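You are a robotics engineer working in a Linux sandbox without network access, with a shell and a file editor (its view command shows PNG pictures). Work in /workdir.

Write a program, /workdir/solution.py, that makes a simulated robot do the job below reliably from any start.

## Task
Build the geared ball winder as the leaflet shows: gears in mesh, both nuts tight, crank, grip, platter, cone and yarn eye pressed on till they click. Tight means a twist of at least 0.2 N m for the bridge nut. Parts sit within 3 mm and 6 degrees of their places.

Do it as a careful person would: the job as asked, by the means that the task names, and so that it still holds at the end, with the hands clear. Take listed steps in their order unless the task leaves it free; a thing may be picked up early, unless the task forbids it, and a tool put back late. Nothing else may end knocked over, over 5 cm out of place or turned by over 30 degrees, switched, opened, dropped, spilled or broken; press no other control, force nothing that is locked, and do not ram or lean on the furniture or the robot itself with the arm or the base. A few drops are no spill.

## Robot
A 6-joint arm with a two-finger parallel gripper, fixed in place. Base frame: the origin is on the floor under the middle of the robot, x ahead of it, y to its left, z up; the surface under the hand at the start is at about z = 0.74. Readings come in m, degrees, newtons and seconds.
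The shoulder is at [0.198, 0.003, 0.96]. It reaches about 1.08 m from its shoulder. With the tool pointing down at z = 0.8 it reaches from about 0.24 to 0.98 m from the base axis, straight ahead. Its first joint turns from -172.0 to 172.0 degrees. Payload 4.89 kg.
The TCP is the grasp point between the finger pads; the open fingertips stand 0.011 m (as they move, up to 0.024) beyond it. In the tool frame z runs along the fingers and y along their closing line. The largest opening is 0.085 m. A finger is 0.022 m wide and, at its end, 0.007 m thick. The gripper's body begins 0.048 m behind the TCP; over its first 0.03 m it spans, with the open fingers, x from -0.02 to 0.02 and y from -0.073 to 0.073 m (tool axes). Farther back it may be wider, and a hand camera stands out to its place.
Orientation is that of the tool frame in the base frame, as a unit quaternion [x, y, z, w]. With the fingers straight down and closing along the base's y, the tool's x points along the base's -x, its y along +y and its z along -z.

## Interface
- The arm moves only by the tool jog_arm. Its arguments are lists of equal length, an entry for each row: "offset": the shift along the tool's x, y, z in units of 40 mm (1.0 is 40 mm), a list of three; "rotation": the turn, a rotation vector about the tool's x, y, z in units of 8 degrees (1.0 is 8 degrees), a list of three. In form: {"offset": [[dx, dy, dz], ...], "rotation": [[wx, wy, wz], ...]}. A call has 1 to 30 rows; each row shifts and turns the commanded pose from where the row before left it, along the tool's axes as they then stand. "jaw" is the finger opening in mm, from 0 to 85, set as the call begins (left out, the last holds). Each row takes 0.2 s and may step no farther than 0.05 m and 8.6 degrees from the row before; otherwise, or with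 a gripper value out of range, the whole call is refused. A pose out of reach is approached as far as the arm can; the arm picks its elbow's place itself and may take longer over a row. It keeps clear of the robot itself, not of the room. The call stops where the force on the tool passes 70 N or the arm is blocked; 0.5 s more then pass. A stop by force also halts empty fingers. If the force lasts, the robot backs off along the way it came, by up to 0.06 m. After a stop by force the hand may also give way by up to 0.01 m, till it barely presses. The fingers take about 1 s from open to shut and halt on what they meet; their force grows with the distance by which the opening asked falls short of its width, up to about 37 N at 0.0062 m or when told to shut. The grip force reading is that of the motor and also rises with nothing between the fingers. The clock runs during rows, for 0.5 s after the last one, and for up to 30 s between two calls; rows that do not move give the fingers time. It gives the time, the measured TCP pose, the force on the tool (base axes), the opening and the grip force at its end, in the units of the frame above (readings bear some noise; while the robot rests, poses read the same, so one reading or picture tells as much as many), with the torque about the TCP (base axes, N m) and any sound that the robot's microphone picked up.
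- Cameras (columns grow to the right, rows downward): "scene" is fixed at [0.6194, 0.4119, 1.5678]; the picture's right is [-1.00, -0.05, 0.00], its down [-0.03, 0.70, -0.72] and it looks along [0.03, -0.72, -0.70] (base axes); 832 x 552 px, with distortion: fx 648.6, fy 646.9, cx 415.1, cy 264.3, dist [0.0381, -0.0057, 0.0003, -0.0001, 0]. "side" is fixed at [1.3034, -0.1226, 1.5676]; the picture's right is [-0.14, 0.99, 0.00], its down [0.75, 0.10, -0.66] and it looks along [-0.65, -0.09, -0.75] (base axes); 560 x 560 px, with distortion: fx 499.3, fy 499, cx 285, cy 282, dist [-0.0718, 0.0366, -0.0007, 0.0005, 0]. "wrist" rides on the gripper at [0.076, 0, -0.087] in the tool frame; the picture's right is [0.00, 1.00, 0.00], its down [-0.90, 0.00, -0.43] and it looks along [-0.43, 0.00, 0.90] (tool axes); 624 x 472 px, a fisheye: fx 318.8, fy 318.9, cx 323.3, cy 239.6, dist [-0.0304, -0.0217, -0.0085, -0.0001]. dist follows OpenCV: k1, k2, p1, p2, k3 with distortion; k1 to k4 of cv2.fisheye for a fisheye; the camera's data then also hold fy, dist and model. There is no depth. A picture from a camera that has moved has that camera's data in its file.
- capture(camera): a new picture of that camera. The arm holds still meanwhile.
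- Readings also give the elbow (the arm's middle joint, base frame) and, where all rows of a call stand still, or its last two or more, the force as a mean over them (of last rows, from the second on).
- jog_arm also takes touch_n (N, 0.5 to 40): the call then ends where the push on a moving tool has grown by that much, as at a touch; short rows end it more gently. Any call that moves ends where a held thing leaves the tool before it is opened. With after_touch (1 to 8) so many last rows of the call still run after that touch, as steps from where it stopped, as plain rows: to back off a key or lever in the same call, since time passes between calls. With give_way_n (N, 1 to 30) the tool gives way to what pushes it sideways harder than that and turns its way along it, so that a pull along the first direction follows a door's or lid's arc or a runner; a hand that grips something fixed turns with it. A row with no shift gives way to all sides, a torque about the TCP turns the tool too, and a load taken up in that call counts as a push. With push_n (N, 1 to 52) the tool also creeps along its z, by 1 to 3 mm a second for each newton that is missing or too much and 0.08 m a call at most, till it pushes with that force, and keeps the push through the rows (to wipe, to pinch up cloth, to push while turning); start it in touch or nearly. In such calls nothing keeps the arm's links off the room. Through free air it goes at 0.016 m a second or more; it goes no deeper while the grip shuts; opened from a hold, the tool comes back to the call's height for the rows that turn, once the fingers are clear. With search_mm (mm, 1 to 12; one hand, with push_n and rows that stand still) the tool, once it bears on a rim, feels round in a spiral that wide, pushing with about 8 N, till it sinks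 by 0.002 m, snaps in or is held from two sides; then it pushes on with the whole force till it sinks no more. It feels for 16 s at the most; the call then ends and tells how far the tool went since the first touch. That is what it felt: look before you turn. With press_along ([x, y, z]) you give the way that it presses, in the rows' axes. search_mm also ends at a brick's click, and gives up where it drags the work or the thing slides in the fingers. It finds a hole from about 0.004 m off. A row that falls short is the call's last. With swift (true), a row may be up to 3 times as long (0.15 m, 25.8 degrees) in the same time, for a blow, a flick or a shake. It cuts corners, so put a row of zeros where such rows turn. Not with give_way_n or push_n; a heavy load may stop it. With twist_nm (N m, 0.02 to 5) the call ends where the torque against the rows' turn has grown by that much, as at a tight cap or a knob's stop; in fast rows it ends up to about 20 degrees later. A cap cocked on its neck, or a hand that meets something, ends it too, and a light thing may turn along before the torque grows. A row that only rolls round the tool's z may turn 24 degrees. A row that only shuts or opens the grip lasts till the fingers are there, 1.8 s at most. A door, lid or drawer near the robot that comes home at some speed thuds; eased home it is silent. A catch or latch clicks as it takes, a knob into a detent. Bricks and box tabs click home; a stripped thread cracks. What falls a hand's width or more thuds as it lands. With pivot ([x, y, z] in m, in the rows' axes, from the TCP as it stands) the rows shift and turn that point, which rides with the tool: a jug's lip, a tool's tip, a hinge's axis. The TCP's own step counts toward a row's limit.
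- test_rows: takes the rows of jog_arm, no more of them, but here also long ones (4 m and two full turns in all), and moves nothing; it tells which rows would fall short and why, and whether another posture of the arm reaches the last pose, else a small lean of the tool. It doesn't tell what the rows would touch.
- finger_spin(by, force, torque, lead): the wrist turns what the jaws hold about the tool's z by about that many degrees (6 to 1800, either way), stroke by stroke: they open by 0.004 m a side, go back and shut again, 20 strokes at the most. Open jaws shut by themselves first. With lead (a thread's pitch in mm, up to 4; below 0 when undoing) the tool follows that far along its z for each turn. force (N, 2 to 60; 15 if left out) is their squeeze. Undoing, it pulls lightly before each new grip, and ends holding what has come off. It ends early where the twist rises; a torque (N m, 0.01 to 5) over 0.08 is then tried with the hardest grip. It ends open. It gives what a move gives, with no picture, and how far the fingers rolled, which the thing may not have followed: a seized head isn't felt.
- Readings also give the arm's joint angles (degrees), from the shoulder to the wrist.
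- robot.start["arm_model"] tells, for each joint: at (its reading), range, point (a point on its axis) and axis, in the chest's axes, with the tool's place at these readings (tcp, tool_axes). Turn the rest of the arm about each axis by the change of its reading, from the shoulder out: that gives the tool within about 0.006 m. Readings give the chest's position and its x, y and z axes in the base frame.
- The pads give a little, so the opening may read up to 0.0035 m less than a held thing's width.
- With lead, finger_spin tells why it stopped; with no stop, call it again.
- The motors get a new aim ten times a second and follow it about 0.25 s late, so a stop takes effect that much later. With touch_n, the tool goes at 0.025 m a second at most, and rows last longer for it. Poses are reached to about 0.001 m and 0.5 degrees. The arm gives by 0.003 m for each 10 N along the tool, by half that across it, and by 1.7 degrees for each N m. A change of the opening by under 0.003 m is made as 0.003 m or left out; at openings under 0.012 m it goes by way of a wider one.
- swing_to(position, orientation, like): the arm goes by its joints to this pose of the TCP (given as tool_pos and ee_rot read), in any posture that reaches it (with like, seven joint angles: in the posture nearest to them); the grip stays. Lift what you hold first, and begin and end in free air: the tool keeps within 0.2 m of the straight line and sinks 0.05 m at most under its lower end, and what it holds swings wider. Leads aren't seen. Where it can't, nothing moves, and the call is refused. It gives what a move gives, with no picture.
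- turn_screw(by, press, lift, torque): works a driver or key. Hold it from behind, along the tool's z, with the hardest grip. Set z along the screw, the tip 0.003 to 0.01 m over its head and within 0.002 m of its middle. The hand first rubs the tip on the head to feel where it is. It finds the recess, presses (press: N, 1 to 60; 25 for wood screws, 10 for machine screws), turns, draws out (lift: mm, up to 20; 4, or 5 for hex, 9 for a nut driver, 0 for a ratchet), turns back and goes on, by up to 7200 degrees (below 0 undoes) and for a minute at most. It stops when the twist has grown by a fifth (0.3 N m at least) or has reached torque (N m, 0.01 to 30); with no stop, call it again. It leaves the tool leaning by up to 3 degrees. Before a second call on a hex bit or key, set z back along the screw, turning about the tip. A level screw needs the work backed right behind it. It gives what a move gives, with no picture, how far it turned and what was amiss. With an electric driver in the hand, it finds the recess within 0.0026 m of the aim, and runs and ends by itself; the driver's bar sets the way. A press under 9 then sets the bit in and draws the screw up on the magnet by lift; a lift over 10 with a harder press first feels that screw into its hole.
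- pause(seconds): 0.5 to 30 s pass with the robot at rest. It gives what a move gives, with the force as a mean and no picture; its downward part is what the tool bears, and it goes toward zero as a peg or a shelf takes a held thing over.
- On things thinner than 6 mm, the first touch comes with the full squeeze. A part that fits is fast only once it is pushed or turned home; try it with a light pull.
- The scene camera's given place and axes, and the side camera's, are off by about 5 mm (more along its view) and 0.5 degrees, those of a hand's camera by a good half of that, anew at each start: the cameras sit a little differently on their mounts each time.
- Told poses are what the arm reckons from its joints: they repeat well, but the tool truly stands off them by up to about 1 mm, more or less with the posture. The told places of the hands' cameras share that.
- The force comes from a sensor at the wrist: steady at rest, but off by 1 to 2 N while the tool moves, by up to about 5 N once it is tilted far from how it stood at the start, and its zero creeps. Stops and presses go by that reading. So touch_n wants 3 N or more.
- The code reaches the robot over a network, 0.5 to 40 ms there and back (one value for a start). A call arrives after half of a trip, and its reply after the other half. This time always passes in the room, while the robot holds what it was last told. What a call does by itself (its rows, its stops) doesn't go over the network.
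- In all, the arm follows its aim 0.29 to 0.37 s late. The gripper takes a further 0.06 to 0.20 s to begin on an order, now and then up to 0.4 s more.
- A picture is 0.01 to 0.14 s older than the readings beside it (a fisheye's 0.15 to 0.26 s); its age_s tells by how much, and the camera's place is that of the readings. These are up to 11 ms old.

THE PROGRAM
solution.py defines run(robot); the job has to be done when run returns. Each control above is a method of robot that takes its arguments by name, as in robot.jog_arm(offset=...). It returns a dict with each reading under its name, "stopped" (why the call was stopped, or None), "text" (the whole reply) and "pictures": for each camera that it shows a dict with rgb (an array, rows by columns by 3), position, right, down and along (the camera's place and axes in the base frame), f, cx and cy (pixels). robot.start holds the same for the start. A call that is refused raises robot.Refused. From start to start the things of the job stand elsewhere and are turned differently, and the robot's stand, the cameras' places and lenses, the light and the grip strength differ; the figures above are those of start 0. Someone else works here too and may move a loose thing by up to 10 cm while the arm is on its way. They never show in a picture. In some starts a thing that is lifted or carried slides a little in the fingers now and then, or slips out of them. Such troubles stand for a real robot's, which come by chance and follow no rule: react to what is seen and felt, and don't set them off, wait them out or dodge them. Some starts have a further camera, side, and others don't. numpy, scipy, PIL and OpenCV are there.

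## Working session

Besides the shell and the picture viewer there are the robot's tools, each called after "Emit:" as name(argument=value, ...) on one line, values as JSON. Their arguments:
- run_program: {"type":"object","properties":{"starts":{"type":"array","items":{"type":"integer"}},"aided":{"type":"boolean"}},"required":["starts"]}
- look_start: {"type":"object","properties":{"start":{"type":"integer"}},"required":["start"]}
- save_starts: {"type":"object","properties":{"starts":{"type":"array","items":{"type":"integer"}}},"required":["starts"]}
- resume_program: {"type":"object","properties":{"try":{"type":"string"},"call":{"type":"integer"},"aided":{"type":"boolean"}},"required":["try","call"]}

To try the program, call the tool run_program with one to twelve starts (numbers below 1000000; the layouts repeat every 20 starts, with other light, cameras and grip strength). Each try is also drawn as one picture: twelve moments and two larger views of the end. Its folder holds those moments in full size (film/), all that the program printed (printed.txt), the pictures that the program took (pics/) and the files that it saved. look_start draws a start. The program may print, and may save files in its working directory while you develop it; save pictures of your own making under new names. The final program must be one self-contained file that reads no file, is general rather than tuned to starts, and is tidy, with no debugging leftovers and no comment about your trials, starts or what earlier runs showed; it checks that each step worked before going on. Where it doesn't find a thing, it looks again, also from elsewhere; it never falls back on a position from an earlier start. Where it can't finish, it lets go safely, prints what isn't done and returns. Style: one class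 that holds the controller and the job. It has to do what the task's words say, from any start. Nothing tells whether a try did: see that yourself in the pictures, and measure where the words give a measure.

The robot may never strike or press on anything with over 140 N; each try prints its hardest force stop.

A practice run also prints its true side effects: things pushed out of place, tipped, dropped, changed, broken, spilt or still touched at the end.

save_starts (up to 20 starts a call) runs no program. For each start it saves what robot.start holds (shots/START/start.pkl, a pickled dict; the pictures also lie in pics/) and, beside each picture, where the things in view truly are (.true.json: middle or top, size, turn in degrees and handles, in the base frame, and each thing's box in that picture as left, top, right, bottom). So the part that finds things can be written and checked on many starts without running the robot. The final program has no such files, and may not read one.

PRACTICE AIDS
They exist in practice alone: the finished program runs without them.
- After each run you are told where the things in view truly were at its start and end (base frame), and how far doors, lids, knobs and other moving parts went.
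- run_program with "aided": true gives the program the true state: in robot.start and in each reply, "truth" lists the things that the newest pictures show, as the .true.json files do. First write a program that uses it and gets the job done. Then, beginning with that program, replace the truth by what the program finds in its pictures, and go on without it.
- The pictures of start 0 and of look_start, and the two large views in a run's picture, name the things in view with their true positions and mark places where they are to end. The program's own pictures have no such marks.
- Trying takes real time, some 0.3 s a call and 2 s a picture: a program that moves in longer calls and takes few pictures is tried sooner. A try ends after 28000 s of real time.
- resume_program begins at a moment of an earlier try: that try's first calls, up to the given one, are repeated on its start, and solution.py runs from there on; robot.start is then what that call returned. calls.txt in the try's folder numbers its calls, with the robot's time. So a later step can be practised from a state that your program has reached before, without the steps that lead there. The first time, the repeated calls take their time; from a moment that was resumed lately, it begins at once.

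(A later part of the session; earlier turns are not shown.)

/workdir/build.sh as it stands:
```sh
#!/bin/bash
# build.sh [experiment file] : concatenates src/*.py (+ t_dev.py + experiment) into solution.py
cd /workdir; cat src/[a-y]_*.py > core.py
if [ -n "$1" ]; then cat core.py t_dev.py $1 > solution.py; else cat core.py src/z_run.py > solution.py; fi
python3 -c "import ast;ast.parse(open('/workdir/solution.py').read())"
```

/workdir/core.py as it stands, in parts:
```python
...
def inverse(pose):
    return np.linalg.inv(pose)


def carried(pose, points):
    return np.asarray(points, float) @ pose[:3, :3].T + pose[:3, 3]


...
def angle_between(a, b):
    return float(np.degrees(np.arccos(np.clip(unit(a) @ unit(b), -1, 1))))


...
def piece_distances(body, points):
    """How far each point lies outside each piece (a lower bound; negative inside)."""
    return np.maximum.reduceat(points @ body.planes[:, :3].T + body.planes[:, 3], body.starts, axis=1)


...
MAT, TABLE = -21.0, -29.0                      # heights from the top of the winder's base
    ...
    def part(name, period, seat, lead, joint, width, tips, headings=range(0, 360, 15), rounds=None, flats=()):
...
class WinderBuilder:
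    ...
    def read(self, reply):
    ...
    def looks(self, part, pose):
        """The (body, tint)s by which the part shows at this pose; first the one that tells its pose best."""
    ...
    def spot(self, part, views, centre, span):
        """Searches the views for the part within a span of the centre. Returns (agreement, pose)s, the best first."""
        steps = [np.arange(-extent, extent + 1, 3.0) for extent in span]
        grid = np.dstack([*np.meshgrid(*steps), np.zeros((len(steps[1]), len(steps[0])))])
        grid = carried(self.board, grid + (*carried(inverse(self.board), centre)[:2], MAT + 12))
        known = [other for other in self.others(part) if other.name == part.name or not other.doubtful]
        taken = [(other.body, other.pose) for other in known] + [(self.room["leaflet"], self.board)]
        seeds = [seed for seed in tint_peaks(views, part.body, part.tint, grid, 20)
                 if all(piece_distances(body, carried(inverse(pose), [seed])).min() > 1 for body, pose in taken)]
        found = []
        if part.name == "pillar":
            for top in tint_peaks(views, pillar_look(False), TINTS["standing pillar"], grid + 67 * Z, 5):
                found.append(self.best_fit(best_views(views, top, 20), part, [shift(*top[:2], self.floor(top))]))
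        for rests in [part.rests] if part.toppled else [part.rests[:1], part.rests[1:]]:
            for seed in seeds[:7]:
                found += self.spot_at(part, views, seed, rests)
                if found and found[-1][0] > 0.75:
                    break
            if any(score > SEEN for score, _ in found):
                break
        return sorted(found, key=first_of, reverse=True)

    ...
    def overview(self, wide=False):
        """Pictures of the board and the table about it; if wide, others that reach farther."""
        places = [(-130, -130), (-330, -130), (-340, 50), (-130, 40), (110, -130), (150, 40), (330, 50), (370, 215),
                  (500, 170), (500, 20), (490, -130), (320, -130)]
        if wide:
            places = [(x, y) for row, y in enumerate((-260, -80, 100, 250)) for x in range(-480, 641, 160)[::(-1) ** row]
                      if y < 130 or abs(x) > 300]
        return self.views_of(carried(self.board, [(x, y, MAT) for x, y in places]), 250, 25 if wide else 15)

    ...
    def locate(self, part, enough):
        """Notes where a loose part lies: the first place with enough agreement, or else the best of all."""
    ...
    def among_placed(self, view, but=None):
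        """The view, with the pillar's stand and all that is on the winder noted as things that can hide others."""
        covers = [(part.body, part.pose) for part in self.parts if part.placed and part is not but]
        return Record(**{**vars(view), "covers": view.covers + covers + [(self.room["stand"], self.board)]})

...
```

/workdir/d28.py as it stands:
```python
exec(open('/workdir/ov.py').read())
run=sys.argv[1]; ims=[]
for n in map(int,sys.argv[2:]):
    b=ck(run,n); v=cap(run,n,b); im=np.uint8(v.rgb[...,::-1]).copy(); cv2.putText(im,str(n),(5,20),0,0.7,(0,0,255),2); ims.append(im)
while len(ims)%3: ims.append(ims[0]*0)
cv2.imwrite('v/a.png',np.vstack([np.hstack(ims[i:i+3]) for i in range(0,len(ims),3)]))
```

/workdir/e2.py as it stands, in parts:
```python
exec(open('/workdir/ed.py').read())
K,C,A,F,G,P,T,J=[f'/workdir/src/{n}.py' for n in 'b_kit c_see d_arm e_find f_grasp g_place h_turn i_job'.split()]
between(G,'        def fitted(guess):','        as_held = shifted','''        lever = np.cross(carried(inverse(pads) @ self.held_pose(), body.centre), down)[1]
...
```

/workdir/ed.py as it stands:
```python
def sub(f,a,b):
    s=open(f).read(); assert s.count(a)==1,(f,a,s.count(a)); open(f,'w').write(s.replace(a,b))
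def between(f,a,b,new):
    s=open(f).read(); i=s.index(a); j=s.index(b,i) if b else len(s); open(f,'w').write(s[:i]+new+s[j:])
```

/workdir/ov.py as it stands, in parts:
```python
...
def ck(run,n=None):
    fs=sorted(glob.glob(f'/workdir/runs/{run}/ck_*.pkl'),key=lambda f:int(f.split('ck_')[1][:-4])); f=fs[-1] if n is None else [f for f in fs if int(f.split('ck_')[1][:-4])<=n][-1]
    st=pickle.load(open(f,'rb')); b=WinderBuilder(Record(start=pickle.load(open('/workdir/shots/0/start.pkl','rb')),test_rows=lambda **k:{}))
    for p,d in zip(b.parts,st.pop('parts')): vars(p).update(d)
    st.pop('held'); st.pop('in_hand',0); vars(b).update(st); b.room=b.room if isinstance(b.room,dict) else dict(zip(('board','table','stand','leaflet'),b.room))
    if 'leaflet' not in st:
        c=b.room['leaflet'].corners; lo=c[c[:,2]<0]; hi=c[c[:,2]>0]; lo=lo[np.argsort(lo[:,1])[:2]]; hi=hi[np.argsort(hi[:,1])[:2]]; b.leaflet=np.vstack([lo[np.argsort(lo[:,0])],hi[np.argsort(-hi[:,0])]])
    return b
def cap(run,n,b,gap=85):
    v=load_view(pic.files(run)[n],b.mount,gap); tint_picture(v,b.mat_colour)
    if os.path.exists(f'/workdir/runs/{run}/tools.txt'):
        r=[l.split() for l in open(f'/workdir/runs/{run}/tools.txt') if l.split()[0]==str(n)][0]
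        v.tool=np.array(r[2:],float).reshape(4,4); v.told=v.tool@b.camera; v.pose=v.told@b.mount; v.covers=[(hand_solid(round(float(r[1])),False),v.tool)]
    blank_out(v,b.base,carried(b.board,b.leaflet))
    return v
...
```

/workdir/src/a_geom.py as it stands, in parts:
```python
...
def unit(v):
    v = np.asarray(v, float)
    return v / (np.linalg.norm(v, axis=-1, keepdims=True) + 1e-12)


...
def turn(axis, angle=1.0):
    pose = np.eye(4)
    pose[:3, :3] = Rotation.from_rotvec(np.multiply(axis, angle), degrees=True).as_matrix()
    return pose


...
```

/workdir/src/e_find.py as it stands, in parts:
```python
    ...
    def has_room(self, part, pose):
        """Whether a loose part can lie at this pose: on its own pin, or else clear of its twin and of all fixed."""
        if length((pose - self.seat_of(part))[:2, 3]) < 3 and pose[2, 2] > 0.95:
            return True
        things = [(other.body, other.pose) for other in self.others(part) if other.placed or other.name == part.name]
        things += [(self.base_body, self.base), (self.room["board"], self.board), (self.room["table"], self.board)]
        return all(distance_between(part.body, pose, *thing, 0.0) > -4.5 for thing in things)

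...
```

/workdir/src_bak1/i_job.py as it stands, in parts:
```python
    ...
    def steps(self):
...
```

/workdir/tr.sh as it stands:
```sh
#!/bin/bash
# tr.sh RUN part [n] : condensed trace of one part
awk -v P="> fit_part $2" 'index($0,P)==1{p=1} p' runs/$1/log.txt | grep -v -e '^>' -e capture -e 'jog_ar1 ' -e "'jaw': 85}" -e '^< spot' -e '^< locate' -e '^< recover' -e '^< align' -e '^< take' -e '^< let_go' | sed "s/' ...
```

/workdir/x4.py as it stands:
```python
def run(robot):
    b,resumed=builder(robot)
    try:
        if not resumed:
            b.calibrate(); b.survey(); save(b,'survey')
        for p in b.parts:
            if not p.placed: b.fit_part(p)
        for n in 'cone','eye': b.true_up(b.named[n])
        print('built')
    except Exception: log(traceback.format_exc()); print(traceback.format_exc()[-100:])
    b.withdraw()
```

```bash
cd /workdir && cat o1.txt | tail -3; cat > d33.py <<'E'
exec(open('/workdir/ov.py').read())
run='031_start69'; b=ck(run,581); p=b.named['pillar']; p.pose=None
def go(cs,centre,span):
    t=time.time(); V=[b.among_placed(cap(run,n,b)) for n in cs]; r=b.spot(p,V,carried(b.base,centre),span)
    print(cs[0],f'{time.time()-t:.0f}s',[(round(float(s),2),carried(inverse(b.base)@q,p.body.middle).round().tolist(),round(angle_between(q[:3,2],Z))) for s,q in r[:4]],flush=True)
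for tp in False,True:
    p.toppled=tp
    go((543,547),(103,-54,20),(130,130)); go((551,555,559),(103,-54,20),(200,200)); go((577,581),(119,-14,20),(130,130)); go((593,597),(42,124,0),(130,130)); go(range(653,698,4),(0,0,0),(640,330))
E
OMP_NUM_THREADS=1 python3 d33.py
```

```text
031_start69 515 pillar True 0.72 0.65 [5.5 0.8 9.9] 3.2
030_start38 382 cone True 0.18 0.75 [-12.2   0.2   5.2] 29.9
030_start38 419 cone True 0.28 0.83 [ 4.6  1.  11.2] 2.4
543 19s [(0.73, [146.0, -140.0, -12.0], 87), (0.73, [146.0, -140.0, -13.0], 87), (0.72, [146.0, -140.0, -12.0], 89), (0.72, [146.0, -140.0, -12.0], 89)]
551 5s [(0.82, [147.0, -140.0, -15.0], 90), (0.32, [303.0, 46.0, 22.0], 0), (0.12, [145.0, -141.0, 24.0], 5), (0.1, [151.0, -126.0, 22.0], 0)]
577 4s [(0.75, [147.0, -140.0, -13.0], 87), (0.11, [197.0, 73.0, 22.0], 0), (0.11, [31.0, -39.0, 42.0], 0), (0.09, [144.0, 74.0, 22.0], 0)]
593 8s [(0.16, [79.0, 113.0, 22.0], 0), (0.16, [-9.0, 65.0, 43.0], 0), (0.15, [-13.0, 69.0, 43.0], 4), (0.14, [110.0, 115.0, 22.0], 0)]
653 6s [(0.75, [147.0, -140.0, -15.0], 89), (0.16, [194.0, 97.0, 22.0], 0), (0.14, [39.0, 94.0, 22.0], 0), (0.12, [16.0, 91.0, 26.0], 0)]
543 30s [(0.79, [-13.0, 20.0, 20.0], 91), (0.73, [146.0, -140.0, -12.0], 87), (0.73, [146.0, -140.0, -12.0], 88), (0.73, [146.0, -140.0, -13.0], 87)]
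551 3s [(0.82, [147.0, -140.0, -15.0], 90), (0.32, [303.0, 46.0, 22.0], 0), (0.0, [-39.0, 54.0, 43.0], 0), (0.0, [152.0, 53.0, 22.0], 0)]
577 2s [(0.75, [147.0, -140.0, -13.0], 87), (0.11, [197.0, 73.0, 22.0], 0), (0.09, [144.0, 74.0, 22.0], 0), (0.05, [125.0, 76.0, 22.0], 0)]
593 28s [(0.63, [-13.0, 9.0, 21.0], 92), (0.49, [-13.0, 28.0, 22.0], 89), (0.47, [-12.0, 28.0, 22.0], 89), (0.34, [-6.0, 34.0, 39.0], 121)]
653 5s [(0.75, [147.0, -140.0, -15.0], 89), (0.16, [194.0, 97.0, 22.0], 0), (0.14, [39.0, 94.0, 22.0], 0), (0.12, [16.0, 91.0, 26.0], 0)]
```

```bash
cd /workdir && sed -n 88,156p src/a_geom.py
```

```text
def lathe(*profile, at=(0, 0), sides=40):
    """Corner points of a convex turned piece; the profile lists (radius, height)."""
    a = np.arange(sides) * 2 * np.pi / sides
    return np.vstack([np.c_[at[0] + r * np.cos(a), at[1] + r * np.sin(a), np.full(sides, z)] for r, z in profile])


def peg(radius, low, high, bevel=0.0, at=(0, 0)):
    return lathe((radius, low), (radius, high - bevel), (radius - bevel, high), at=at)


def block(xs, ys, zs):
    return np.array(list(itertools.product(xs, ys, zs)), float)


def around(piece, count):
    return [carried(turn(Z, 360 * k / count), piece) for k in range(count)]


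def solid(pieces, holes=(), spacing=1.2):
    """A union of convex pieces with points along its edges. A hole is (x, y, z, radius, +1 or -1 for its face)."""
    hulls = [ConvexHull(piece) for piece in pieces]
    planes = [np.unique(hull.equations.round(5), axis=0) for hull in hulls]
    body = Record(pieces=[hull.points[hull.vertices] for hull in hulls], planes=np.vstack(planes),
                  starts=np.cumsum([0] + [len(p) for p in planes[:-1]]))
    edges = []
    for index, hull in enumerate(hulls):
        face, corner = np.nonzero(hull.neighbors > np.arange(len(hull.neighbors))[:, None])
        n1, n2 = hull.equations[face, :3], hull.equations[hull.neighbors[face, corner], :3]
        a, b = (hull.points[hull.simplices[face, (corner + k) % 3]] for k in (1, 2))
        bend = np.sum(n1 * n2, axis=1)
        counts = np.maximum(1, np.rint(np.linalg.norm(b - a, axis=1) / spacing)).astype(int) * (bend < 0.99999)
        i = np.repeat(np.arange(len(a)), counts)
        share = (np.arange(len(i)) - (np.cumsum(counts) - counts)[i] + 0.5) / counts[i]
        points = a[i] + (b - a)[i] * share[:, None]
        exposed = np.all(np.delete(piece_distances(body, points), index, axis=1) > 0.1, axis=1)
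        edges.append(np.c_[points, unit(b - a)[i], n1[i], n2[i], bend[i] < 0.6][exposed])
    for x, y, z, radius, side in holes:
        radial = lathe((1, 0), sides=int(9 * radius / spacing))
        normal = np.tile(side * Z, (len(radial), 1))
        edges.append(np.c_[radius * radial + (x, y, z), np.cross(Z, radial), normal, normal, np.ones(len(radial))])
    edges = np.random.default_rng(0).permutation(np.vstack(edges))
    body.points, body.tangents, body.left, body.right = np.split(edges[:, :12], 4, axis=1)
    body.sharp = edges[:, 12] > 0
    body.corners = np.vstack(body.pieces)
    cores = [piece.mean(axis=0) for piece in body.pieces]
    body.probes = np.vstack([body.corners[::1 + len(body.corners) // 300], body.points[:250], cores])
    body.centre = np.average(cores, axis=0, weights=[hull.volume for hull in hulls])
    body.middle = (body.corners.min(axis=0) + body.corners.max(axis=0)) / 2
    body.radius = np.linalg.norm(body.corners - body.middle, axis=1).max()
    return body


def piece_distances(body, points):
    """How far each point lies outside each piece (a lower bound; negative inside)."""
    return np.maximum.reduceat(points @ body.planes[:, :3].T + body.planes[:, 3], body.starts, axis=1)


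def distance_between(body, pose, other, other_pose, far):
    """About how far two bodies are apart, up to far; negative if they overlap."""
    relative = inverse(other_pose) @ pose
    if piece_distances(other, carried(relative, [body.middle])).min() > body.radius + far:
        return far
    inward = piece_distances(body, carried(inverse(relative), [other.middle])).min()
    if inward > other.radius + far:
        return far
    return min(far, piece_distances(other, carried(relative, body.probes)).min(),
               piece_distances(body, carried(inverse(relative), other.probes)).min())
```

```bash
cd /workdir && cat > e3.py <<'E'
exec(open('/workdir/ed.py').read())
K,C,A,F,G,P,T,J=[f'/workdir/src/{n}.py' for n in 'b_kit c_see d_arm e_find f_grasp g_place h_turn i_job'.split()]
sub(F,'''        things += [(self.base_body, self.base), (self.room["board"], self.board), (self.room["table"], self.board)]
''','''        if any(piece_distances(body, carried(inverse(at) @ pose, [part.body.centre])).min() < 1.5 for body, at in things):
            return False
        things += [(self.base_body, self.base), (self.room["board"], self.board), (self.room["table"], self.board)]
''')
sub(F,'''        if any(piece_distances(body, carried(inverse(at) @ pose, [part.body.centre])).min() < 1.5 for body, at in things):
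''','''        centre = carried(pose, [part.body.centre])
        if any(piece_distances(body, carried(inverse(at), centre)).min() < 1.5 for body, at in things):
''')
E
python3 e3.py && ./build.sh x4.py && OMP_NUM_THREADS=1 python3 d33.py | tail -5; sed -n 247p src/d_arm.py; sed -n 148p src/e_find.py; sed -n 93p src/h_turn.py; cat o1.txt | tail -4
```

```text
543 29s [(0.73, [146.0, -140.0, -12.0], 87), (0.73, [146.0, -140.0, -12.0], 88), (0.73, [146.0, -140.0, -13.0], 87), (0.72, [146.0, -140.0, -12.0], 89)]
551 3s [(0.82, [147.0, -140.0, -15.0], 90), (0.32, [303.0, 46.0, 22.0], 0), (0.0, [-39.0, 54.0, 43.0], 0), (0.0, [152.0, 53.0, 22.0], 0)]
577 2s [(0.75, [147.0, -140.0, -13.0], 87), (0.11, [197.0, 73.0, 22.0], 0), (0.09, [144.0, 74.0, 22.0], 0), (0.05, [125.0, 76.0, 22.0], 0)]
593 22s [(0.34, [-6.0, 34.0, 39.0], 121), (0.31, [-11.0, 10.0, 24.0], 88), (0.31, [-4.0, 35.0, 42.0], 62), (0.16, [79.0, 113.0, 22.0], 0)]
653 5s [(0.75, [147.0, -140.0, -15.0], 89), (0.16, [194.0, 97.0, 22.0], 0), (0.14, [39.0, 94.0, 22.0], 0), (0.12, [16.0, 91.0, 26.0], 0)]
        grid = np.dstack([*np.meshgrid(np.arange(-200, 1200, 4.0), np.arange(-1100, 1100, 4.0)), np.full((550, 350), 762)])
        if wide:
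                options.append((grasp.cost + 15 * share, grasp, turn(unit(np.cross(Z, approach)), share * part.tipping)))
030_start38 382 cone True 0.18 0.75 [-12.2   0.2   5.2] 29.9
030_start38 419 cone True 0.28 0.83 [ 4.6  1.  11.2] 2.4
030_start43 653 grip True 0.53 0.7 [ 1.6  0.1 -3.8] 0.3
148 1.5355640230952083
```

```bash
cd /workdir && cat > e4.py <<'E'
exec(open('/workdir/ed.py').read())
K,C,A,F,G,P,T,J=[f'/workdir/src/{n}.py' for n in 'b_kit c_see d_arm e_find f_grasp g_place h_turn i_job'.split()]
sub(A,'''        grid = np.dstack([*np.meshgrid(np.arange(-200, 1200, 4.0), np.arange(-1100, 1100, 4.0)), np.full((550, 350), 762)])
''','''        grid = level_grid(700, 1100, 4.0) + (500, 0, 762)
''')
sub(F,'''        steps = [np.arange(-extent, extent + 1, 3.0) for extent in span]
        grid = np.dstack([*np.meshgrid(*steps), np.zeros((len(steps[1]), len(steps[0])))])
        grid = carried(self.board, grid + (*carried(inverse(self.board), centre)[:2], MAT + 12))
''','''        grid = carried(self.board, level_grid(*span, 3.0) + (*carried(inverse(self.board), centre)[:2], MAT + 12))
''')
sub('/workdir/src/a_geom.py','''def around(piece, count):''','''def level_grid(half_length, half_width, spacing):
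    x, y = np.meshgrid(*(np.arange(-half, half + 1, spacing) for half in (half_length, half_width)))
    return np.dstack([x, y, 0 * x])


def around(piece, count):''')
sub(F,'''            places = [(x, y) for row, y in enumerate((-260, -80, 100, 250)) for x in range(-480, 641, 160)[::(-1) ** row]
                      if y < 130 or abs(x) > 300]
''','''            places = [(x, y) for row, y in enumerate((-260, -80, 100, 250))
                      for x in range(-480, 641, 160)[::(-1) ** row] if y < 130 or abs(x) > 300]
''')
sub(T,'''                options.append((grasp.cost + 15 * share, grasp, turn(unit(np.cross(Z, approach)), share * part.tipping)))
''','''                leaning = turn(unit(np.cross(Z, approach)), share * part.tipping)
                options.append((grasp.cost + 15 * share, grasp, leaning))
''')
E
python3 e4.py && awk 'length>120{print FILENAME": "FNR}' src/*.py; printf '0.75 11\ncone,grip,pillar,eye\n' > drop.txt; ./build.sh x8.py
```

```text
(no output)
```

Emit:
run_program(starts=[1,2,4,6,9,15,3,8,13,19])

```text
start 1: the program ran to its end; ended at 1784 s after 889 calls; force stops 0; side effects: none; picture: runs/032_start1/film.png
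truly, at the start (base frame, m): large gear middle [0.826, -0.131, 0.766], turned -35.0 degrees; middle gear middle [0.628, -0.008, 0.754], turned 129.0 degrees; small gear middle [0.729, 0.011, 0.766], turned 175.0 degrees; gear bridge middle [0.887, -0.003, 0.76], turned -135.0 degrees; bridge spacer middle [0.514, -0.194, 0.755], turned -100.0 degrees; bridge spacer middle [0.583, -0.041, 0.755], turned 71.0 degrees; guide pillar middle [0.371, -0.576, 0.792], turned -135.0 degrees; bridge nut middle [0.52, -0.128, 0.756], turned 169.0 degrees; bridge nut middle [0.685, -0.111, 0.756], turned -56.0 degrees; winder crank middle [0.375, -0.316, 0.761], turned -67.0 degrees; crank grip middle [0.383, -0.467, 0.76], turned -91.0 degrees; cone platter middle [0.499, -0.442, 0.758], turned -135.0 degrees; winding cone middle [0.292, -0.486, 0.769], turned -30.0 degrees; yarn eye middle [0.305, -0.346, 0.756], turned -146.0 degrees; cream napkin middle [0.343, -0.755, 0.762], its own corners [[0.451, -0.764, 0.741], [0.337, -0.822, 0.741], [0.273, -0.848, 0.741], [0.36, -0.696, 0.785]], 24% lying open
truly, at the end (base frame, m): large gear middle [0.651, -0.205, 0.789], turned -39.0 degrees; middle gear middle [0.602, -0.255, 0.777], turned 147.0 degrees; small gear middle [0.572, -0.285, 0.789], turned 164.0 degrees; gear bridge middle [0.602, -0.254, 0.787], turned -135.0 degrees; bridge spacer middle [0.642, -0.294, 0.776], turned -114.0 degrees; bridge spacer middle [0.562, -0.215, 0.776], turned 58.0 degrees; guide pillar middle [0.498, -0.282, 0.795], turned -73.0 degrees; bridge nut middle [0.641, -0.294, 0.799], turned 147.0 degrees; bridge nut middle [0.562, -0.215, 0.799], turned -107.0 degrees; winder crank middle [0.667, -0.189, 0.81], turned -135.0 degrees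; crank grip middle [0.687, -0.169, 0.827], turned -73.0 degrees; cone platter middle [0.572, -0.285, 0.808], turned -120.0 degrees; winding cone middle [0.57, -0.287, 0.846], turned -135.0 degrees; yarn eye middle [0.498, -0.282, 0.845], turned -135.0 degrees; ball winder base middle [0.609, -0.247, 0.777], turned -135.0 degrees; ball winder kit board middle [0.577, -0.216, 0.753], turned -135.0 degrees
built

start 2: the program ran to its end; ended at 1839 s after 956 calls; force stops 0; side effects: none; picture: runs/032_start2/film.png
truly, at the start (base frame, m): large gear middle [0.82, -0.321, 0.766], turned 146.0 degrees; middle gear middle [0.67, -0.26, 0.754], turned -158.0 degrees; small gear middle [0.775, -0.126, 0.766], turned 21.0 degrees; gear bridge middle [0.888, -0.215, 0.76], turned -135.0 degrees; bridge spacer middle [0.639, -0.583, 0.755], turned -66.0 degrees; bridge spacer middle [0.59, -0.261, 0.755], turned -132.0 degrees; guide pillar middle [0.372, -0.788, 0.792], turned -135.0 degrees; bridge nut middle [0.523, -0.356, 0.756], turned 1.0 degrees; bridge nut middle [0.439, -0.445, 0.756], turned -135.0 degrees; winder crank middle [0.353, -0.531, 0.761], turned -68.0 degrees; crank grip middle [0.479, -0.634, 0.76], turned 0.0 degrees; cone platter middle [0.248, -0.61, 0.758], turned 137.0 degrees; winding cone middle [0.388, -0.617, 0.77], turned 69.0 degrees; yarn eye middle [0.476, -0.752, 0.756], turned 137.0 degrees
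truly, at the end (base frame, m): large gear middle [0.651, -0.418, 0.789], turned 142.0 degrees; middle gear middle [0.602, -0.467, 0.777], turned -123.0 degrees; small gear middle [0.572, -0.497, 0.789], turned -15.0 degrees; gear bridge middle [0.602, -0.467, 0.787], turned -135.0 degrees; bridge spacer middle [0.563, -0.427, 0.776], turned -52.0 degrees; bridge spacer middle [0.641, -0.506, 0.776], turned -148.0 degrees; guide pillar middle [0.497, -0.494, 0.795], turned -124.0 degrees; bridge nut middle [0.641, -0.506, 0.799], turned -80.0 degrees; bridge nut middle [0.562, -0.427, 0.799], turned -169.0 degrees; winder crank middle [0.667, -0.4, 0.81], turned -134.0 degrees; crank grip middle [0.686, -0.38, 0.827], turned -1.0 degrees; cone platter middle [0.572, -0.497, 0.808], turned 163.0 degrees; winding cone middle [0.57, -0.498, 0.846], turned -135.0 degrees; yarn eye middle [0.497, -0.495, 0.845], turned 46.0 degrees; ball winder base middle [0.608, -0.46, 0.777], turned -135.0 degrees; ball winder kit board middle [0.577, -0.428, 0.753], turned -135.0 degrees
built

start 4: the program ran to its end; ended at 1660 s after 931 calls; force stops 0; side effects: none; picture: runs/032_start4/film.png
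truly, at the start (base frame, m): large gear middle [0.81, -0.13, 0.766], turned -135.0 degrees; middle gear middle [0.678, -0.024, 0.754], turned 81.0 degrees; small gear middle [0.73, 0.033, 0.766], turned 54.0 degrees; gear bridge middle [0.887, -0.003, 0.76], turned -135.0 degrees; bridge spacer middle [0.652, -0.353, 0.755], turned -117.0 degrees; bridge spacer middle [0.583, -0.114, 0.755], turned 50.0 degrees; guide pillar middle [0.371, -0.576, 0.792], turned -135.0 degrees; bridge nut middle [0.723, -0.279, 0.756], turned 24.0 degrees; bridge nut middle [0.459, -0.191, 0.756], turned 105.0 degrees; winder crank middle [0.326, -0.338, 0.761], turned 60.0 degrees; crank grip middle [0.321, -0.458, 0.76], turned -110.0 degrees; cone platter middle [0.463, -0.432, 0.758], turned 16.0 degrees; winding cone middle [0.263, -0.409, 0.77], turned 56.0 degrees; yarn eye middle [0.402, -0.346, 0.756], turned -179.0 degrees; cream napkin middle [0.343, -0.755, 0.762], its own corners [[0.451, -0.764, 0.741], [0.337, -0.822, 0.741], [0.273, -0.848, 0.741], [0.36, -0.696, 0.785]], 24% lying open
truly, at the end (base frame, m): large gear middle [0.651, -0.205, 0.789], turned -148.0 degrees; middle gear middle [0.601, -0.254, 0.777], turned 101.0 degrees; small gear middle [0.571, -0.284, 0.789], turned 15.0 degrees; gear bridge middle [0.601, -0.253, 0.787], turned -135.0 degrees; bridge spacer middle [0.563, -0.214, 0.776], turned -103.0 degrees; bridge spacer middle [0.641, -0.294, 0.776], turned 36.0 degrees; guide pillar middle [0.497, -0.281, 0.795], turned -105.0 degrees; bridge nut middle [0.562, -0.214, 0.799], turned -20.0 degrees; bridge nut middle [0.641, -0.293, 0.799], turned 75.0 degrees; winder crank middle [0.668, -0.188, 0.81], turned -135.0 degrees; crank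 grip middle [0.688, -0.168, 0.827], turned 154.0 degrees; cone platter middle [0.571, -0.284, 0.808], turned 31.0 degrees; winding cone middle [0.569, -0.286, 0.846], turned -135.0 degrees; yarn eye middle [0.445, -0.335, 0.765], turned -132.0 degrees; ball winder base middle [0.608, -0.247, 0.777], turned -135.0 degrees; ball winder kit board middle [0.577, -0.215, 0.753], turned -135.0 degrees
n locate
    raise LookupError(f"the {part.name} was not found")
LookupError: the eye was not found

start 6: the program ran to its end; ended at 1794 s after 904 calls; force stops 0; side effects: none; picture: runs/032_start6/film.png
truly, at the start (base frame, m): large gear middle [0.725, -0.19, 0.766], turned 43.0 degrees; middle gear middle [0.608, -0.104, 0.754], turned -133.0 degrees; small gear middle [0.63, -0.027, 0.766], turned 59.0 degrees; gear bridge middle [0.817, -0.074, 0.76], turned -135.0 degrees; bridge spacer middle [0.502, -0.208, 0.755], turned 142.0 degrees; bridge spacer middle [0.647, -0.36, 0.755], turned 151.0 degrees; guide pillar middle [0.301, -0.647, 0.792], turned -135.0 degrees; bridge nut middle [0.433, -0.253, 0.756], turned 78.0 degrees; bridge nut middle [0.364, -0.266, 0.756], turned -125.0 degrees; winder crank middle [0.262, -0.498, 0.761], turned 113.0 degrees; crank grip middle [0.269, -0.609, 0.76], turned -153.0 degrees; cone platter middle [0.428, -0.512, 0.758], turned -135.0 degrees; winding cone middle [0.329, -0.563, 0.77], turned -152.0 degrees; yarn eye middle [0.175, -0.544, 0.756], turned -36.0 degrees; ball winder base middle [0.538, -0.318, 0.777], turned -135.0 degrees; ball winder kit board middle [0.506, -0.286, 0.753], turned -135.0 degrees
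truly, at the end (base frame, m): large gear middle [0.58, -0.276, 0.789], turned 21.0 degrees; middle gear middle [0.531, -0.325, 0.777], turned -101.0 degrees; small gear middle [0.501, -0.356, 0.789], turned 11.0 degrees; gear bridge middle [0.531, -0.325, 0.787], turned -135.0 degrees; bridge spacer middle [0.571, -0.365, 0.776], turned 140.0 degrees; bridge spacer middle [0.491, -0.286, 0.776], turned 151.0 degrees; guide pillar middle [0.427, -0.353, 0.795], turned -121.0 degrees; bridge nut middle [0.491, -0.285, 0.799], turned 41.0 degrees; bridge nut middle [0.571, -0.365, 0.799], turned -164.0 degrees; winder crank middle [0.597, -0.26, 0.81], turned -135.0 degrees; crank grip middle [0.617, -0.24, 0.827], turned 61.0 degrees; cone platter middle [0.501, -0.356, 0.808], turned -127.0 degrees; winding cone middle [0.499, -0.358, 0.846], turned -136.0 degrees; yarn eye middle [0.427, -0.353, 0.845], turned -135.0 degrees; ball winder base middle [0.538, -0.318, 0.777], turned -135.0 degrees; ball winder kit board middle [0.506, -0.286, 0.753], turned -135.0 degrees
built

start 9: the program ran to its end; ended at 1514 s after 760 calls; force stops 0; side effects: none; picture: runs/032_start9/film.png
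truly, at the start (base frame, m): large gear middle [0.808, -0.24, 0.766], turned 132.0 degrees; middle gear middle [0.711, -0.208, 0.754], turned -135.0 degrees; small gear middle [0.816, -0.055, 0.766], turned 58.0 degrees; gear bridge middle [0.887, -0.145, 0.76], turned -135.0 degrees; bridge spacer middle [0.661, -0.489, 0.755], turned 124.0 degrees; bridge spacer middle [0.629, -0.206, 0.755], turned -20.0 degrees; guide pillar middle [0.372, -0.718, 0.792], turned -135.0 degrees; bridge nut middle [0.573, -0.23, 0.756], turned 75.0 degrees; bridge nut middle [0.425, -0.347, 0.756], turned -157.0 degrees; winder crank middle [0.311, -0.444, 0.761], turned 167.0 degrees; crank grip middle [0.282, -0.531, 0.76], turned 105.0 degrees; cone platter middle [0.442, -0.644, 0.758], turned 111.0 degrees; winding cone middle [0.237, -0.733, 0.761], turned -97.0 degrees; yarn eye middle [0.38, -0.537, 0.756], turned 10.0 degrees; ball winder kit board middle [0.576, -0.357, 0.753], turned -135.0 degrees; ball winder base middle [0.608, -0.389, 0.777], turned -135.0 degrees
truly, at the end (base frame, m): large gear middle [0.651, -0.347, 0.789], turned 117.0 degrees; middle gear middle [0.602, -0.396, 0.777], turned -101.0 degrees; small gear middle [0.572, -0.426, 0.789], turned 12.0 degrees; gear bridge middle [0.602, -0.395, 0.787], turned -135.0 degrees; bridge spacer middle [0.642, -0.435, 0.776], turned 137.0 degrees; bridge spacer middle [0.563, -0.356, 0.776], turned -40.0 degrees; guide pillar middle [0.497, -0.424, 0.795], turned -115.0 degrees; bridge nut middle [0.641, -0.435, 0.799], turned 13.0 degrees; bridge nut middle [0.562, -0.356, 0.799], turned 168.0 degrees; winder crank middle [0.668, -0.33, 0.81], turned -135.0 degrees; crank grip middle [0.688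, -0.31, 0.827], turned 130.0 degrees; cone platter middle [0.572, -0.426, 0.808], turned 137.0 degrees; winding cone middle [0.57, -0.428, 0.846], turned -135.0 degrees; yarn eye middle [0.497, -0.424, 0.845], turned 46.0 degrees; ball winder base middle [0.609, -0.389, 0.777], turned -135.0 degrees; ball winder kit board middle [0.577, -0.357, 0.753], turned -135.0 degrees
built

start 15: the program ran to its end; ended at 1567 s after 749 calls; force stops 0; side effects: none; picture: runs/032_start15/film.png
truly, at the start (base frame, m): large gear middle [0.845, -0.095, 0.766], turned -135.0 degrees; middle gear middle [0.699, 0.012, 0.754], turned -132.0 degrees; small gear middle [0.919, -0.055, 0.766], turned -46.0 degrees; gear bridge middle [0.923, 0.032, 0.76], turned -135.0 degrees; bridge spacer middle [0.731, -0.272, 0.755], turned -99.0 degrees; bridge spacer middle [0.717, -0.075, 0.755], turned 7.0 degrees; guide pillar middle [0.407, -0.541, 0.792], turned -135.0 degrees; bridge nut middle [0.554, -0.13, 0.756], turned -56.0 degrees; bridge nut middle [0.602, -0.056, 0.756], turned 104.0 degrees; winder crank middle [0.292, -0.348, 0.761], turned 69.0 degrees; crank grip middle [0.383, -0.448, 0.76], turned -167.0 degrees; cone platter middle [0.487, -0.505, 0.758], turned -150.0 degrees; winding cone middle [0.44, -0.354, 0.77], turned 130.0 degrees; yarn eye middle [0.328, -0.273, 0.756], turned -13.0 degrees; ball winder base middle [0.644, -0.212, 0.777], turned -135.0 degrees; ball winder kit board middle [0.612, -0.18, 0.753], turned -135.0 degrees
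truly, at the end (base frame, m): large gear middle [0.686, -0.17, 0.789], turned -147.0 degrees; middle gear middle [0.637, -0.219, 0.777], turned -101.0 degrees; small gear middle [0.607, -0.249, 0.789], turned -75.0 degrees; gear bridge middle [0.637, -0.218, 0.787], turned -135.0 degrees; bridge spacer middle [0.676, -0.258, 0.776], turned -99.0 degrees; bridge spacer middle [0.598, -0.179, 0.776], turned -8.0 degrees; guide pillar middle [0.532, -0.247, 0.795], turned -118.0 degrees; bridge nut middle [0.676, -0.258, 0.799], turned -64.0 degrees; bridge nut middle [0.597, -0.179, 0.799], turned 72.0 degrees; winder crank middle [0.703, -0.153, 0.81], turned -135.0 degrees; crank grip middle [0.723, -0.133, 0.827], turned 109.0 degrees; cone platter middle [0.607, -0.249, 0.808], turned -122.0 degrees; winding cone middle [0.605, -0.251, 0.846], turned -136.0 degrees; yarn eye middle [0.532, -0.247, 0.845], turned 46.0 degrees; ball winder base middle [0.644, -0.212, 0.777], turned -135.0 degrees; ball winder kit board middle [0.612, -0.18, 0.753], turned -135.0 degrees
built

start 3: the program ran to its end; ended at 1574 s after 1045 calls; force stops 0; side effects: none; picture: runs/032_start3/film.png
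truly, at the start (base frame, m): large gear middle [0.618, -0.021, 0.766], turned 58.0 degrees; middle gear middle [0.64, -0.138, 0.754], turned -135.0 degrees; small gear middle [0.728, -0.2, 0.766], turned 38.0 degrees; gear bridge middle [0.817, -0.074, 0.76], turned -135.0 degrees; bridge spacer middle [0.519, -0.197, 0.755], turned -73.0 degrees; bridge spacer middle [0.498, -0.122, 0.755], turned -72.0 degrees; guide pillar middle [0.301, -0.647, 0.792], turned -135.0 degrees; bridge nut middle [0.411, -0.278, 0.756], turned -153.0 degrees; bridge nut middle [0.465, -0.18, 0.756], turned -49.0 degrees; winder crank middle [0.211, -0.487, 0.761], turned 105.0 degrees; crank grip middle [0.172, -0.552, 0.76], turned -87.0 degrees; cone platter middle [0.343, -0.465, 0.758], turned -57.0 degrees; winding cone middle [0.425, -0.751, 0.761], turned -103.0 degrees; yarn eye middle [0.295, -0.398, 0.756], turned 141.0 degrees; ball winder base middle [0.537, -0.318, 0.777], turned -135.0 degrees; ball winder kit board middle [0.506, -0.286, 0.753], turned -135.0 degrees
truly, at the end (base frame, m): large gear middle [0.58, -0.276, 0.789], turned 33.0 degrees; middle gear middle [0.531, -0.325, 0.777], turned -102.0 degrees; small gear middle [0.501, -0.355, 0.789], turned 15.0 degrees; gear bridge middle [0.531, -0.326, 0.787], turned -135.0 degrees; bridge spacer middle [0.571, -0.365, 0.776], turned -89.0 degrees; bridge spacer middle [0.492, -0.286, 0.776], turned -89.0 degrees; guide pillar middle [0.426, -0.353, 0.795], turned -110.0 degrees; bridge nut middle [0.57, -0.365, 0.799], turned 164.0 degrees; bridge nut middle [0.491, -0.286, 0.799], turned -106.0 degrees; winder crank middle [0.597, -0.26, 0.81], turned -136.0 degrees; crank grip middle [0.617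, -0.24, 0.827], turned 53.0 degrees; cone platter middle [0.501, -0.355, 0.808], turned -26.0 degrees; winding cone middle [0.498, -0.357, 0.846], turned -135.0 degrees; yarn eye middle [0.426, -0.353, 0.845], turned 46.0 degrees; ball winder base middle [0.537, -0.318, 0.777], turned -135.0 degrees; ball winder kit board middle [0.506, -0.286, 0.753], turned -135.0 degrees
built

start 8: the program ran to its end; ended at 1701 s after 877 calls; force stops 0; side effects: none; picture: runs/032_start8/film.png
truly, at the start (base frame, m): large gear middle [0.916, -0.237, 0.766], turned -135.0 degrees; middle gear middle [0.811, -0.147, 0.754], turned -173.0 degrees; small gear middle [0.853, -0.02, 0.766], turned 110.0 degrees; gear bridge middle [0.994, -0.109, 0.76], turned -135.0 degrees; bridge spacer middle [0.641, -0.258, 0.755], turned 132.0 degrees; bridge spacer middle [0.618, -0.233, 0.755], turned -118.0 degrees; guide pillar middle [0.478, -0.682, 0.792], turned -135.0 degrees; bridge nut middle [0.605, -0.314, 0.756], turned -130.0 degrees; bridge nut middle [0.549, -0.321, 0.756], turned 118.0 degrees; winder crank middle [0.518, -0.472, 0.761], turned 94.0 degrees; crank grip middle [0.409, -0.419, 0.76], turned 149.0 degrees; cone platter middle [0.535, -0.602, 0.758], turned -59.0 degrees; winding cone middle [0.408, -0.737, 0.759], turned -59.0 degrees; yarn eye middle [0.354, -0.549, 0.756], turned 66.0 degrees; ball winder kit board middle [0.682, -0.321, 0.753], turned -135.0 degrees
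truly, at the end (base frame, m): large gear middle [0.757, -0.311, 0.789], turned -134.0 degrees; middle gear middle [0.707, -0.36, 0.777], turned -146.0 degrees; small gear middle [0.678, -0.391, 0.789], turned 75.0 degrees; gear bridge middle [0.708, -0.361, 0.787], turned -135.0 degrees; bridge spacer middle [0.669, -0.321, 0.776], turned 145.0 degrees; bridge spacer middle [0.748, -0.4, 0.776], turned -132.0 degrees; guide pillar middle [0.603, -0.388, 0.795], turned -105.0 degrees; bridge nut middle [0.668, -0.321, 0.799], turned -136.0 degrees; bridge nut middle [0.747, -0.4, 0.799], turned 103.0 degrees; winder crank middle [0.773, -0.294, 0.81], turned -134.0 degrees; crank grip middle [0.793, -0.274, 0.827], turned -161.0 degrees; cone platter middle [0.678, -0.391, 0.808], turned -45.0 degrees; winding cone middle [0.676, -0.393, 0.846], turned -135.0 degrees; yarn eye middle [0.603, -0.388, 0.845], turned 46.0 degrees; ball winder base middle [0.715, -0.353, 0.777], turned -135.0 degrees; ball winder kit board middle [0.683, -0.322, 0.753], turned -135.0 degrees
built

start 13: the program ran to its end; ended at 1476 s after 738 calls; force stops 0; side effects: none; picture: runs/032_start13/film.png
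truly, at the start (base frame, m): large gear middle [0.774, -0.307, 0.766], turned -135.0 degrees; middle gear middle [0.627, -0.206, 0.754], turned -100.0 degrees; small gear middle [0.733, -0.087, 0.766], turned -77.0 degrees; gear bridge middle [0.852, -0.18, 0.76], turned -135.0 degrees; bridge spacer middle [0.497, -0.306, 0.755], turned -143.0 degrees; bridge spacer middle [0.529, -0.27, 0.755], turned -127.0 degrees; guide pillar middle [0.336, -0.753, 0.792], turned -135.0 degrees; bridge nut middle [0.474, -0.346, 0.756], turned 138.0 degrees; bridge nut middle [0.403, -0.41, 0.756], turned -135.0 degrees; winder crank middle [0.377, -0.548, 0.761], turned 38.0 degrees; crank grip middle [0.236, -0.618, 0.76], turned -121.0 degrees; cone platter middle [0.422, -0.697, 0.758], turned 29.0 degrees; winding cone middle [0.3, -0.526, 0.769], turned -18.0 degrees; yarn eye middle [0.444, -0.605, 0.756], turned -41.0 degrees
truly, at the end (base frame, m): large gear middle [0.616, -0.382, 0.789], turned -148.0 degrees; middle gear middle [0.566, -0.432, 0.777], turned -56.0 degrees; small gear middle [0.537, -0.462, 0.789], turned -105.0 degrees; gear bridge middle [0.566, -0.431, 0.787], turned -135.0 degrees; bridge spacer middle [0.606, -0.471, 0.776], turned -159.0 degrees; bridge spacer middle [0.527, -0.392, 0.776], turned -128.0 degrees; guide pillar middle [0.462, -0.459, 0.795], turned -122.0 degrees; bridge nut middle [0.606, -0.471, 0.799], turned 102.0 degrees; bridge nut middle [0.527, -0.392, 0.799], turned -168.0 degrees; winder crank middle [0.633, -0.366, 0.81], turned -136.0 degrees; crank grip middle [0.653, -0.346, 0.827], turned 171.0 degrees; cone platter middle [0.537, -0.462, 0.808], turned 49.0 degrees; winding cone middle [0.535, -0.464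, 0.846], turned -134.0 degrees; yarn eye middle [0.462, -0.459, 0.845], turned 46.0 degrees; ball winder base middle [0.573, -0.424, 0.777], turned -135.0 degrees; ball winder kit board middle [0.541, -0.392, 0.753], turned -135.0 degrees
built

start 19: the program ran to its end; ended at 1622 s after 817 calls; force stops 0; side effects: none; picture: runs/032_start19/film.png
truly, at the start (base frame, m): large gear middle [0.704, -0.166, 0.766], turned -135.0 degrees; middle gear middle [0.546, -0.031, 0.754], turned -17.0 degrees; small gear middle [0.695, 0.041, 0.766], turned 37.0 degrees; gear bridge middle [0.781, -0.039, 0.76], turned -135.0 degrees; bridge spacer middle [0.492, -0.071, 0.755], turned -171.0 degrees; bridge spacer middle [0.601, -0.155, 0.755], turned 7.0 degrees; guide pillar middle [0.265, -0.612, 0.792], turned -135.0 degrees; bridge nut middle [0.46, -0.155, 0.756], turned -49.0 degrees; bridge nut middle [0.625, -0.319, 0.756], turned 53.0 degrees; winder crank middle [0.24, -0.357, 0.761], turned 54.0 degrees; crank grip middle [0.19, -0.611, 0.755], turned 175.0 degrees; cone platter middle [0.329, -0.542, 0.758], turned 70.0 degrees; winding cone middle [0.148, -0.411, 0.77], turned 173.0 degrees; yarn eye middle [0.179, -0.502, 0.756], turned 68.0 degrees; ball winder kit board middle [0.47, -0.251, 0.753], turned -135.0 degrees; ball winder base middle [0.502, -0.283, 0.777], turned -135.0 degrees
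truly, at the end (base frame, m): large gear middle [0.545, -0.24, 0.789], turned -148.0 degrees; middle gear middle [0.496, -0.29, 0.777], turned 11.0 degrees; small gear middle [0.465, -0.32, 0.789], turned -16.0 degrees; gear bridge middle [0.496, -0.29, 0.787], turned -135.0 degrees; bridge spacer middle [0.536, -0.33, 0.776], turned 160.0 degrees; bridge spacer middle [0.456, -0.251, 0.776], turned -7.0 degrees; guide pillar middle [0.392, -0.317, 0.795], turned -118.0 degrees; bridge nut middle [0.456, -0.25, 0.799], turned -76.0 degrees; bridge nut middle [0.535, -0.329, 0.799], turned 11.0 degrees; winder crank middle [0.562, -0.224, 0.81], turned -136.0 degrees; crank grip middle [0.582, -0.204, 0.827], turned 59.0 degrees; cone platter middle [0.465, -0.32, 0.808], turned 99.0 degrees; winding cone middle [0.463, -0.322, 0.846], turned -134.0 degrees; yarn eye middle [0.392, -0.317, 0.845], turned 45.0 degrees; ball winder base middle [0.502, -0.283, 0.777], turned -135.0 degrees; ball winder kit board middle [0.47, -0.251, 0.753], turned -135.0 degrees
built
```

```bash
cd /workdir; ./tr.sh 032_start4 eye 40 | cut -c1-170; cat ev.sh dr.sh; ./dr.sh 032_start* | cut -c1-200 | head -70
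```

```text
  #647 t1375 j6 {'jaw': 85.0} p[103.3 -54.1  93.6] F[-0.6 -0.2 -0.5] g85.2   
  #649 t1378 j7  p[228.4 -60.3  77. ] F[-0.2  0.  -0.5] g85.2   
  #653 t1382 j13  p[201.  -62.   77.2] F[-0.6 -0.5 -0.4] g85.2   
< confirm 17s True 0.86 [226.53 -63.22  -8.08] tilt108.2 yaw-43.1  
< righting 3s 34 leans 45 45 cost 8.6 [241.81 -64.46 -18.21] tilt18.4 yaw-164.8 
  #660 t1390 j6 {'jaw': 34.0} p[200.6 -62.2  77.2] F[-0.7 -0.2 -0.3] g34.1   
  #662 t1394 j14  p[ 192.6 -101.    34.4] F[-1.7  0.7 -2.3] g34.1   
  #666 t1398 j10 {'touch_n': 7} p[211.  -80.4   7.2] F[-1.6  1.6 -2.4] g34.1   
  #667 t1401 j7 {'jaw': 0} p[211.  -80.4   7.2] F[-1.5  1.6 -2.5] g18.7   
< close_on 5s  sup 0.84
  #668 t1402 j5 {'touch_n': 8} p[210.9 -80.2  26.3] F[-2.   1.6 -2.7] g18.7   
< check_hand 7s in_hand [ 6.09 -0.06 27.48] axis[-0.89  0.   -0.45] x89.9 sup 0.79  n43 
  #672 t1412 j26  p[244.9 -79.6  17.4] F[-1.5  0.8 -0.9] g18.7   
< check_hand 4s in_hand [ 6.11  0.07 27.55] axis[-0.89 -0.   -0.46] x90.3 sup 0.82  n43 
  #676 t1417 j7 {'touch_n': 3} p[245.8 -79.2   5.8] F[-1.4  0.5 -0.6] g18.7 stopped in row 7: TOUCH
  #679 t1419 j4 {'jaw': 34.0} p[245.8 -79.1   5.8] F[-1.4  0.6 -0.9] g33.6   
  #680 t1420 j4  p[ 252.6 -106.3   33.7] F[-1.4  0.6 -1.4] g33.6   
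  #681 t1423 j6 {'jaw': 85.0} p[ 252.7 -106.2   34.3] F[-1.1  0.7 -1.2] g85.2   
  #683 t1426 j12  p[253.6 -44.6  88.4] F[-0.9 -0.3 -0.3] g85.2   
  #687 t1430 j13  p[226.3 -46.4  88. ] F[-0.5 -0.7 -0.4] g85.2   
< confirm 9s True 0.78 [242.3  -65.82 -21.05] tilt0.0 yaw-166.1  
< top_grasp 0s 34 
  #690 t1436 j6 {'jaw': 34.0} p[226.4 -46.4  88.1] F[-0.4 -0.6 -0.5] g34.3   
  #692 t1439 j14  p[242.1 -65.6  45.3] F[-0.4 -0.4  0. ] g34.3   
  #696 t1444 j10 {'touch_n': 7} p[242.4 -65.6   6.7] F[-0.6 -0.3 -0.1] g34.3   
  #697 t1446 j7 {'jaw': 0} p[242.4 -65.6   6.7] F[-0.6 -0.2 -0.1] g17.5   
< close_on 4s  sup 0.87
  #698 t1448 j4 {'touch_n': 8} p[242.4 -65.6  26.9] F[-0.4  0.  -0.5] g17.5   
< check_hand 3s in_hand [-0.01 -0.08 27.68] axis[ 0.  0. -1.] x34.8 sup 0.71  n43 
  #702 t1455 j19  p[133.6 -56.4  98.8] F[-0.7 -0.4 -0.2] g17.5   
!! DROP eye at [113. -55.  73.]
  #703 t1456 j2 {'jaw': 26.5} p[113.5 -54.5 100.2] F[-1.   0.  -0.2] g26.9   
  #704 t1457 j3  p[113.5 -54.5 100.2] F[-0.9 -0.1 -0.2] g26.9   
  #705 t1459 j4 {'jaw': 0.0} p[113.5 -54.5 100.2] F[-0.9 -0.  -0.2] g0.0   
< hover RAISED RuntimeError('the arm was stopped on its way (left (forced))') []
  #706 t1460 j2  p[113.5 -54.5 100.2] F[-0.9 -0.  -0.2] g0.0   
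  #707 t1461 j2  p[113.4 -54.5 110.6] F[-0.9  0.1 -0.3] g0.0   
  #708 t1462 j2  p[113.3 -54.4 131.1] F[-0.7  0.3 -0.5] g0.0   
  #709 t1466 j8 {'jaw': 85.0} p[113.7 -54.7 131.1] F[-0.9 -0.2 -0.4] g85.2   
  #711 t1470 j17  p[ 97.2 -44.1 106.8] F[-0.4 -0.1  0.1] g85.2   
#!/bin/bash
# unusual events of runs
for r in "$@"; do echo "=== $r"; grep -e RAISED -e search_mm -e 'left the tool' -e press_from -e put_aside -e freeing -e 'doubt True' -e 'click [0-9]*s False' -e heard -e Traceback runs/$r/log.txt | grep -v "'heard': 'snap'" | sed "s/'press_along': [^]]*]//" | cut -c1-${W:-190} | head -${N:-12}; done
#!/bin/bash
# drops and what came of them
for r in "$@"; do echo "=== $r"; python3 - runs/$r/log.txt <<'P'
import re,sys
L=open(sys.argv[1]).read()
for seg in L.split('> fit_part ')[1:]:
    if 'DROP' in seg or 'left the tool' in seg or '< fit_part RAISED' in seg or seg.count('RAISED')>1:
        ok='ok ' if re.search(r'< fit_part \d',seg) else 'FAIL'
        i=max(seg.find('DROP'),0); c=re.findall(r'< confirm \d+s True ([\d.]+) \[(.*?)\] tilt([\d.]+).*?belief \[(.*?)\] tilt(\w+)',seg[i:])
        f=lambda s:','.join(str(round(float(x))) for x in s.split())
        first=f'sc{c[0][0]} at {f(c[0][1])} tilt {float(c[0][2]):.0f}/{c[0][4]} err {f(c[0][3])}' if c else 'not found'
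        ev=[x[:34] for x in re.findall(r"RAISED \w+\(['\"](.*)",seg[i:])][1:]
        print(ok,seg.split('\n')[0],re.search(r'#(\d+)',seg[i:]).group(0),first,f"F{seg[i:].count('< confirm')} f{seg[i:].count('> freeing')} r{seg[i:].count('> righting')}",'|'.join(dict.fromkeys(ev))[:110])
P
done
=== 032_start*
ok  cone #399 not found F3 f1 r3 
ok  grip #552 not found F2 f0 r1 
ok  pillar #646 not found F1 f0 r0 
ok  eye #765 not found F4 f2 r3 
```

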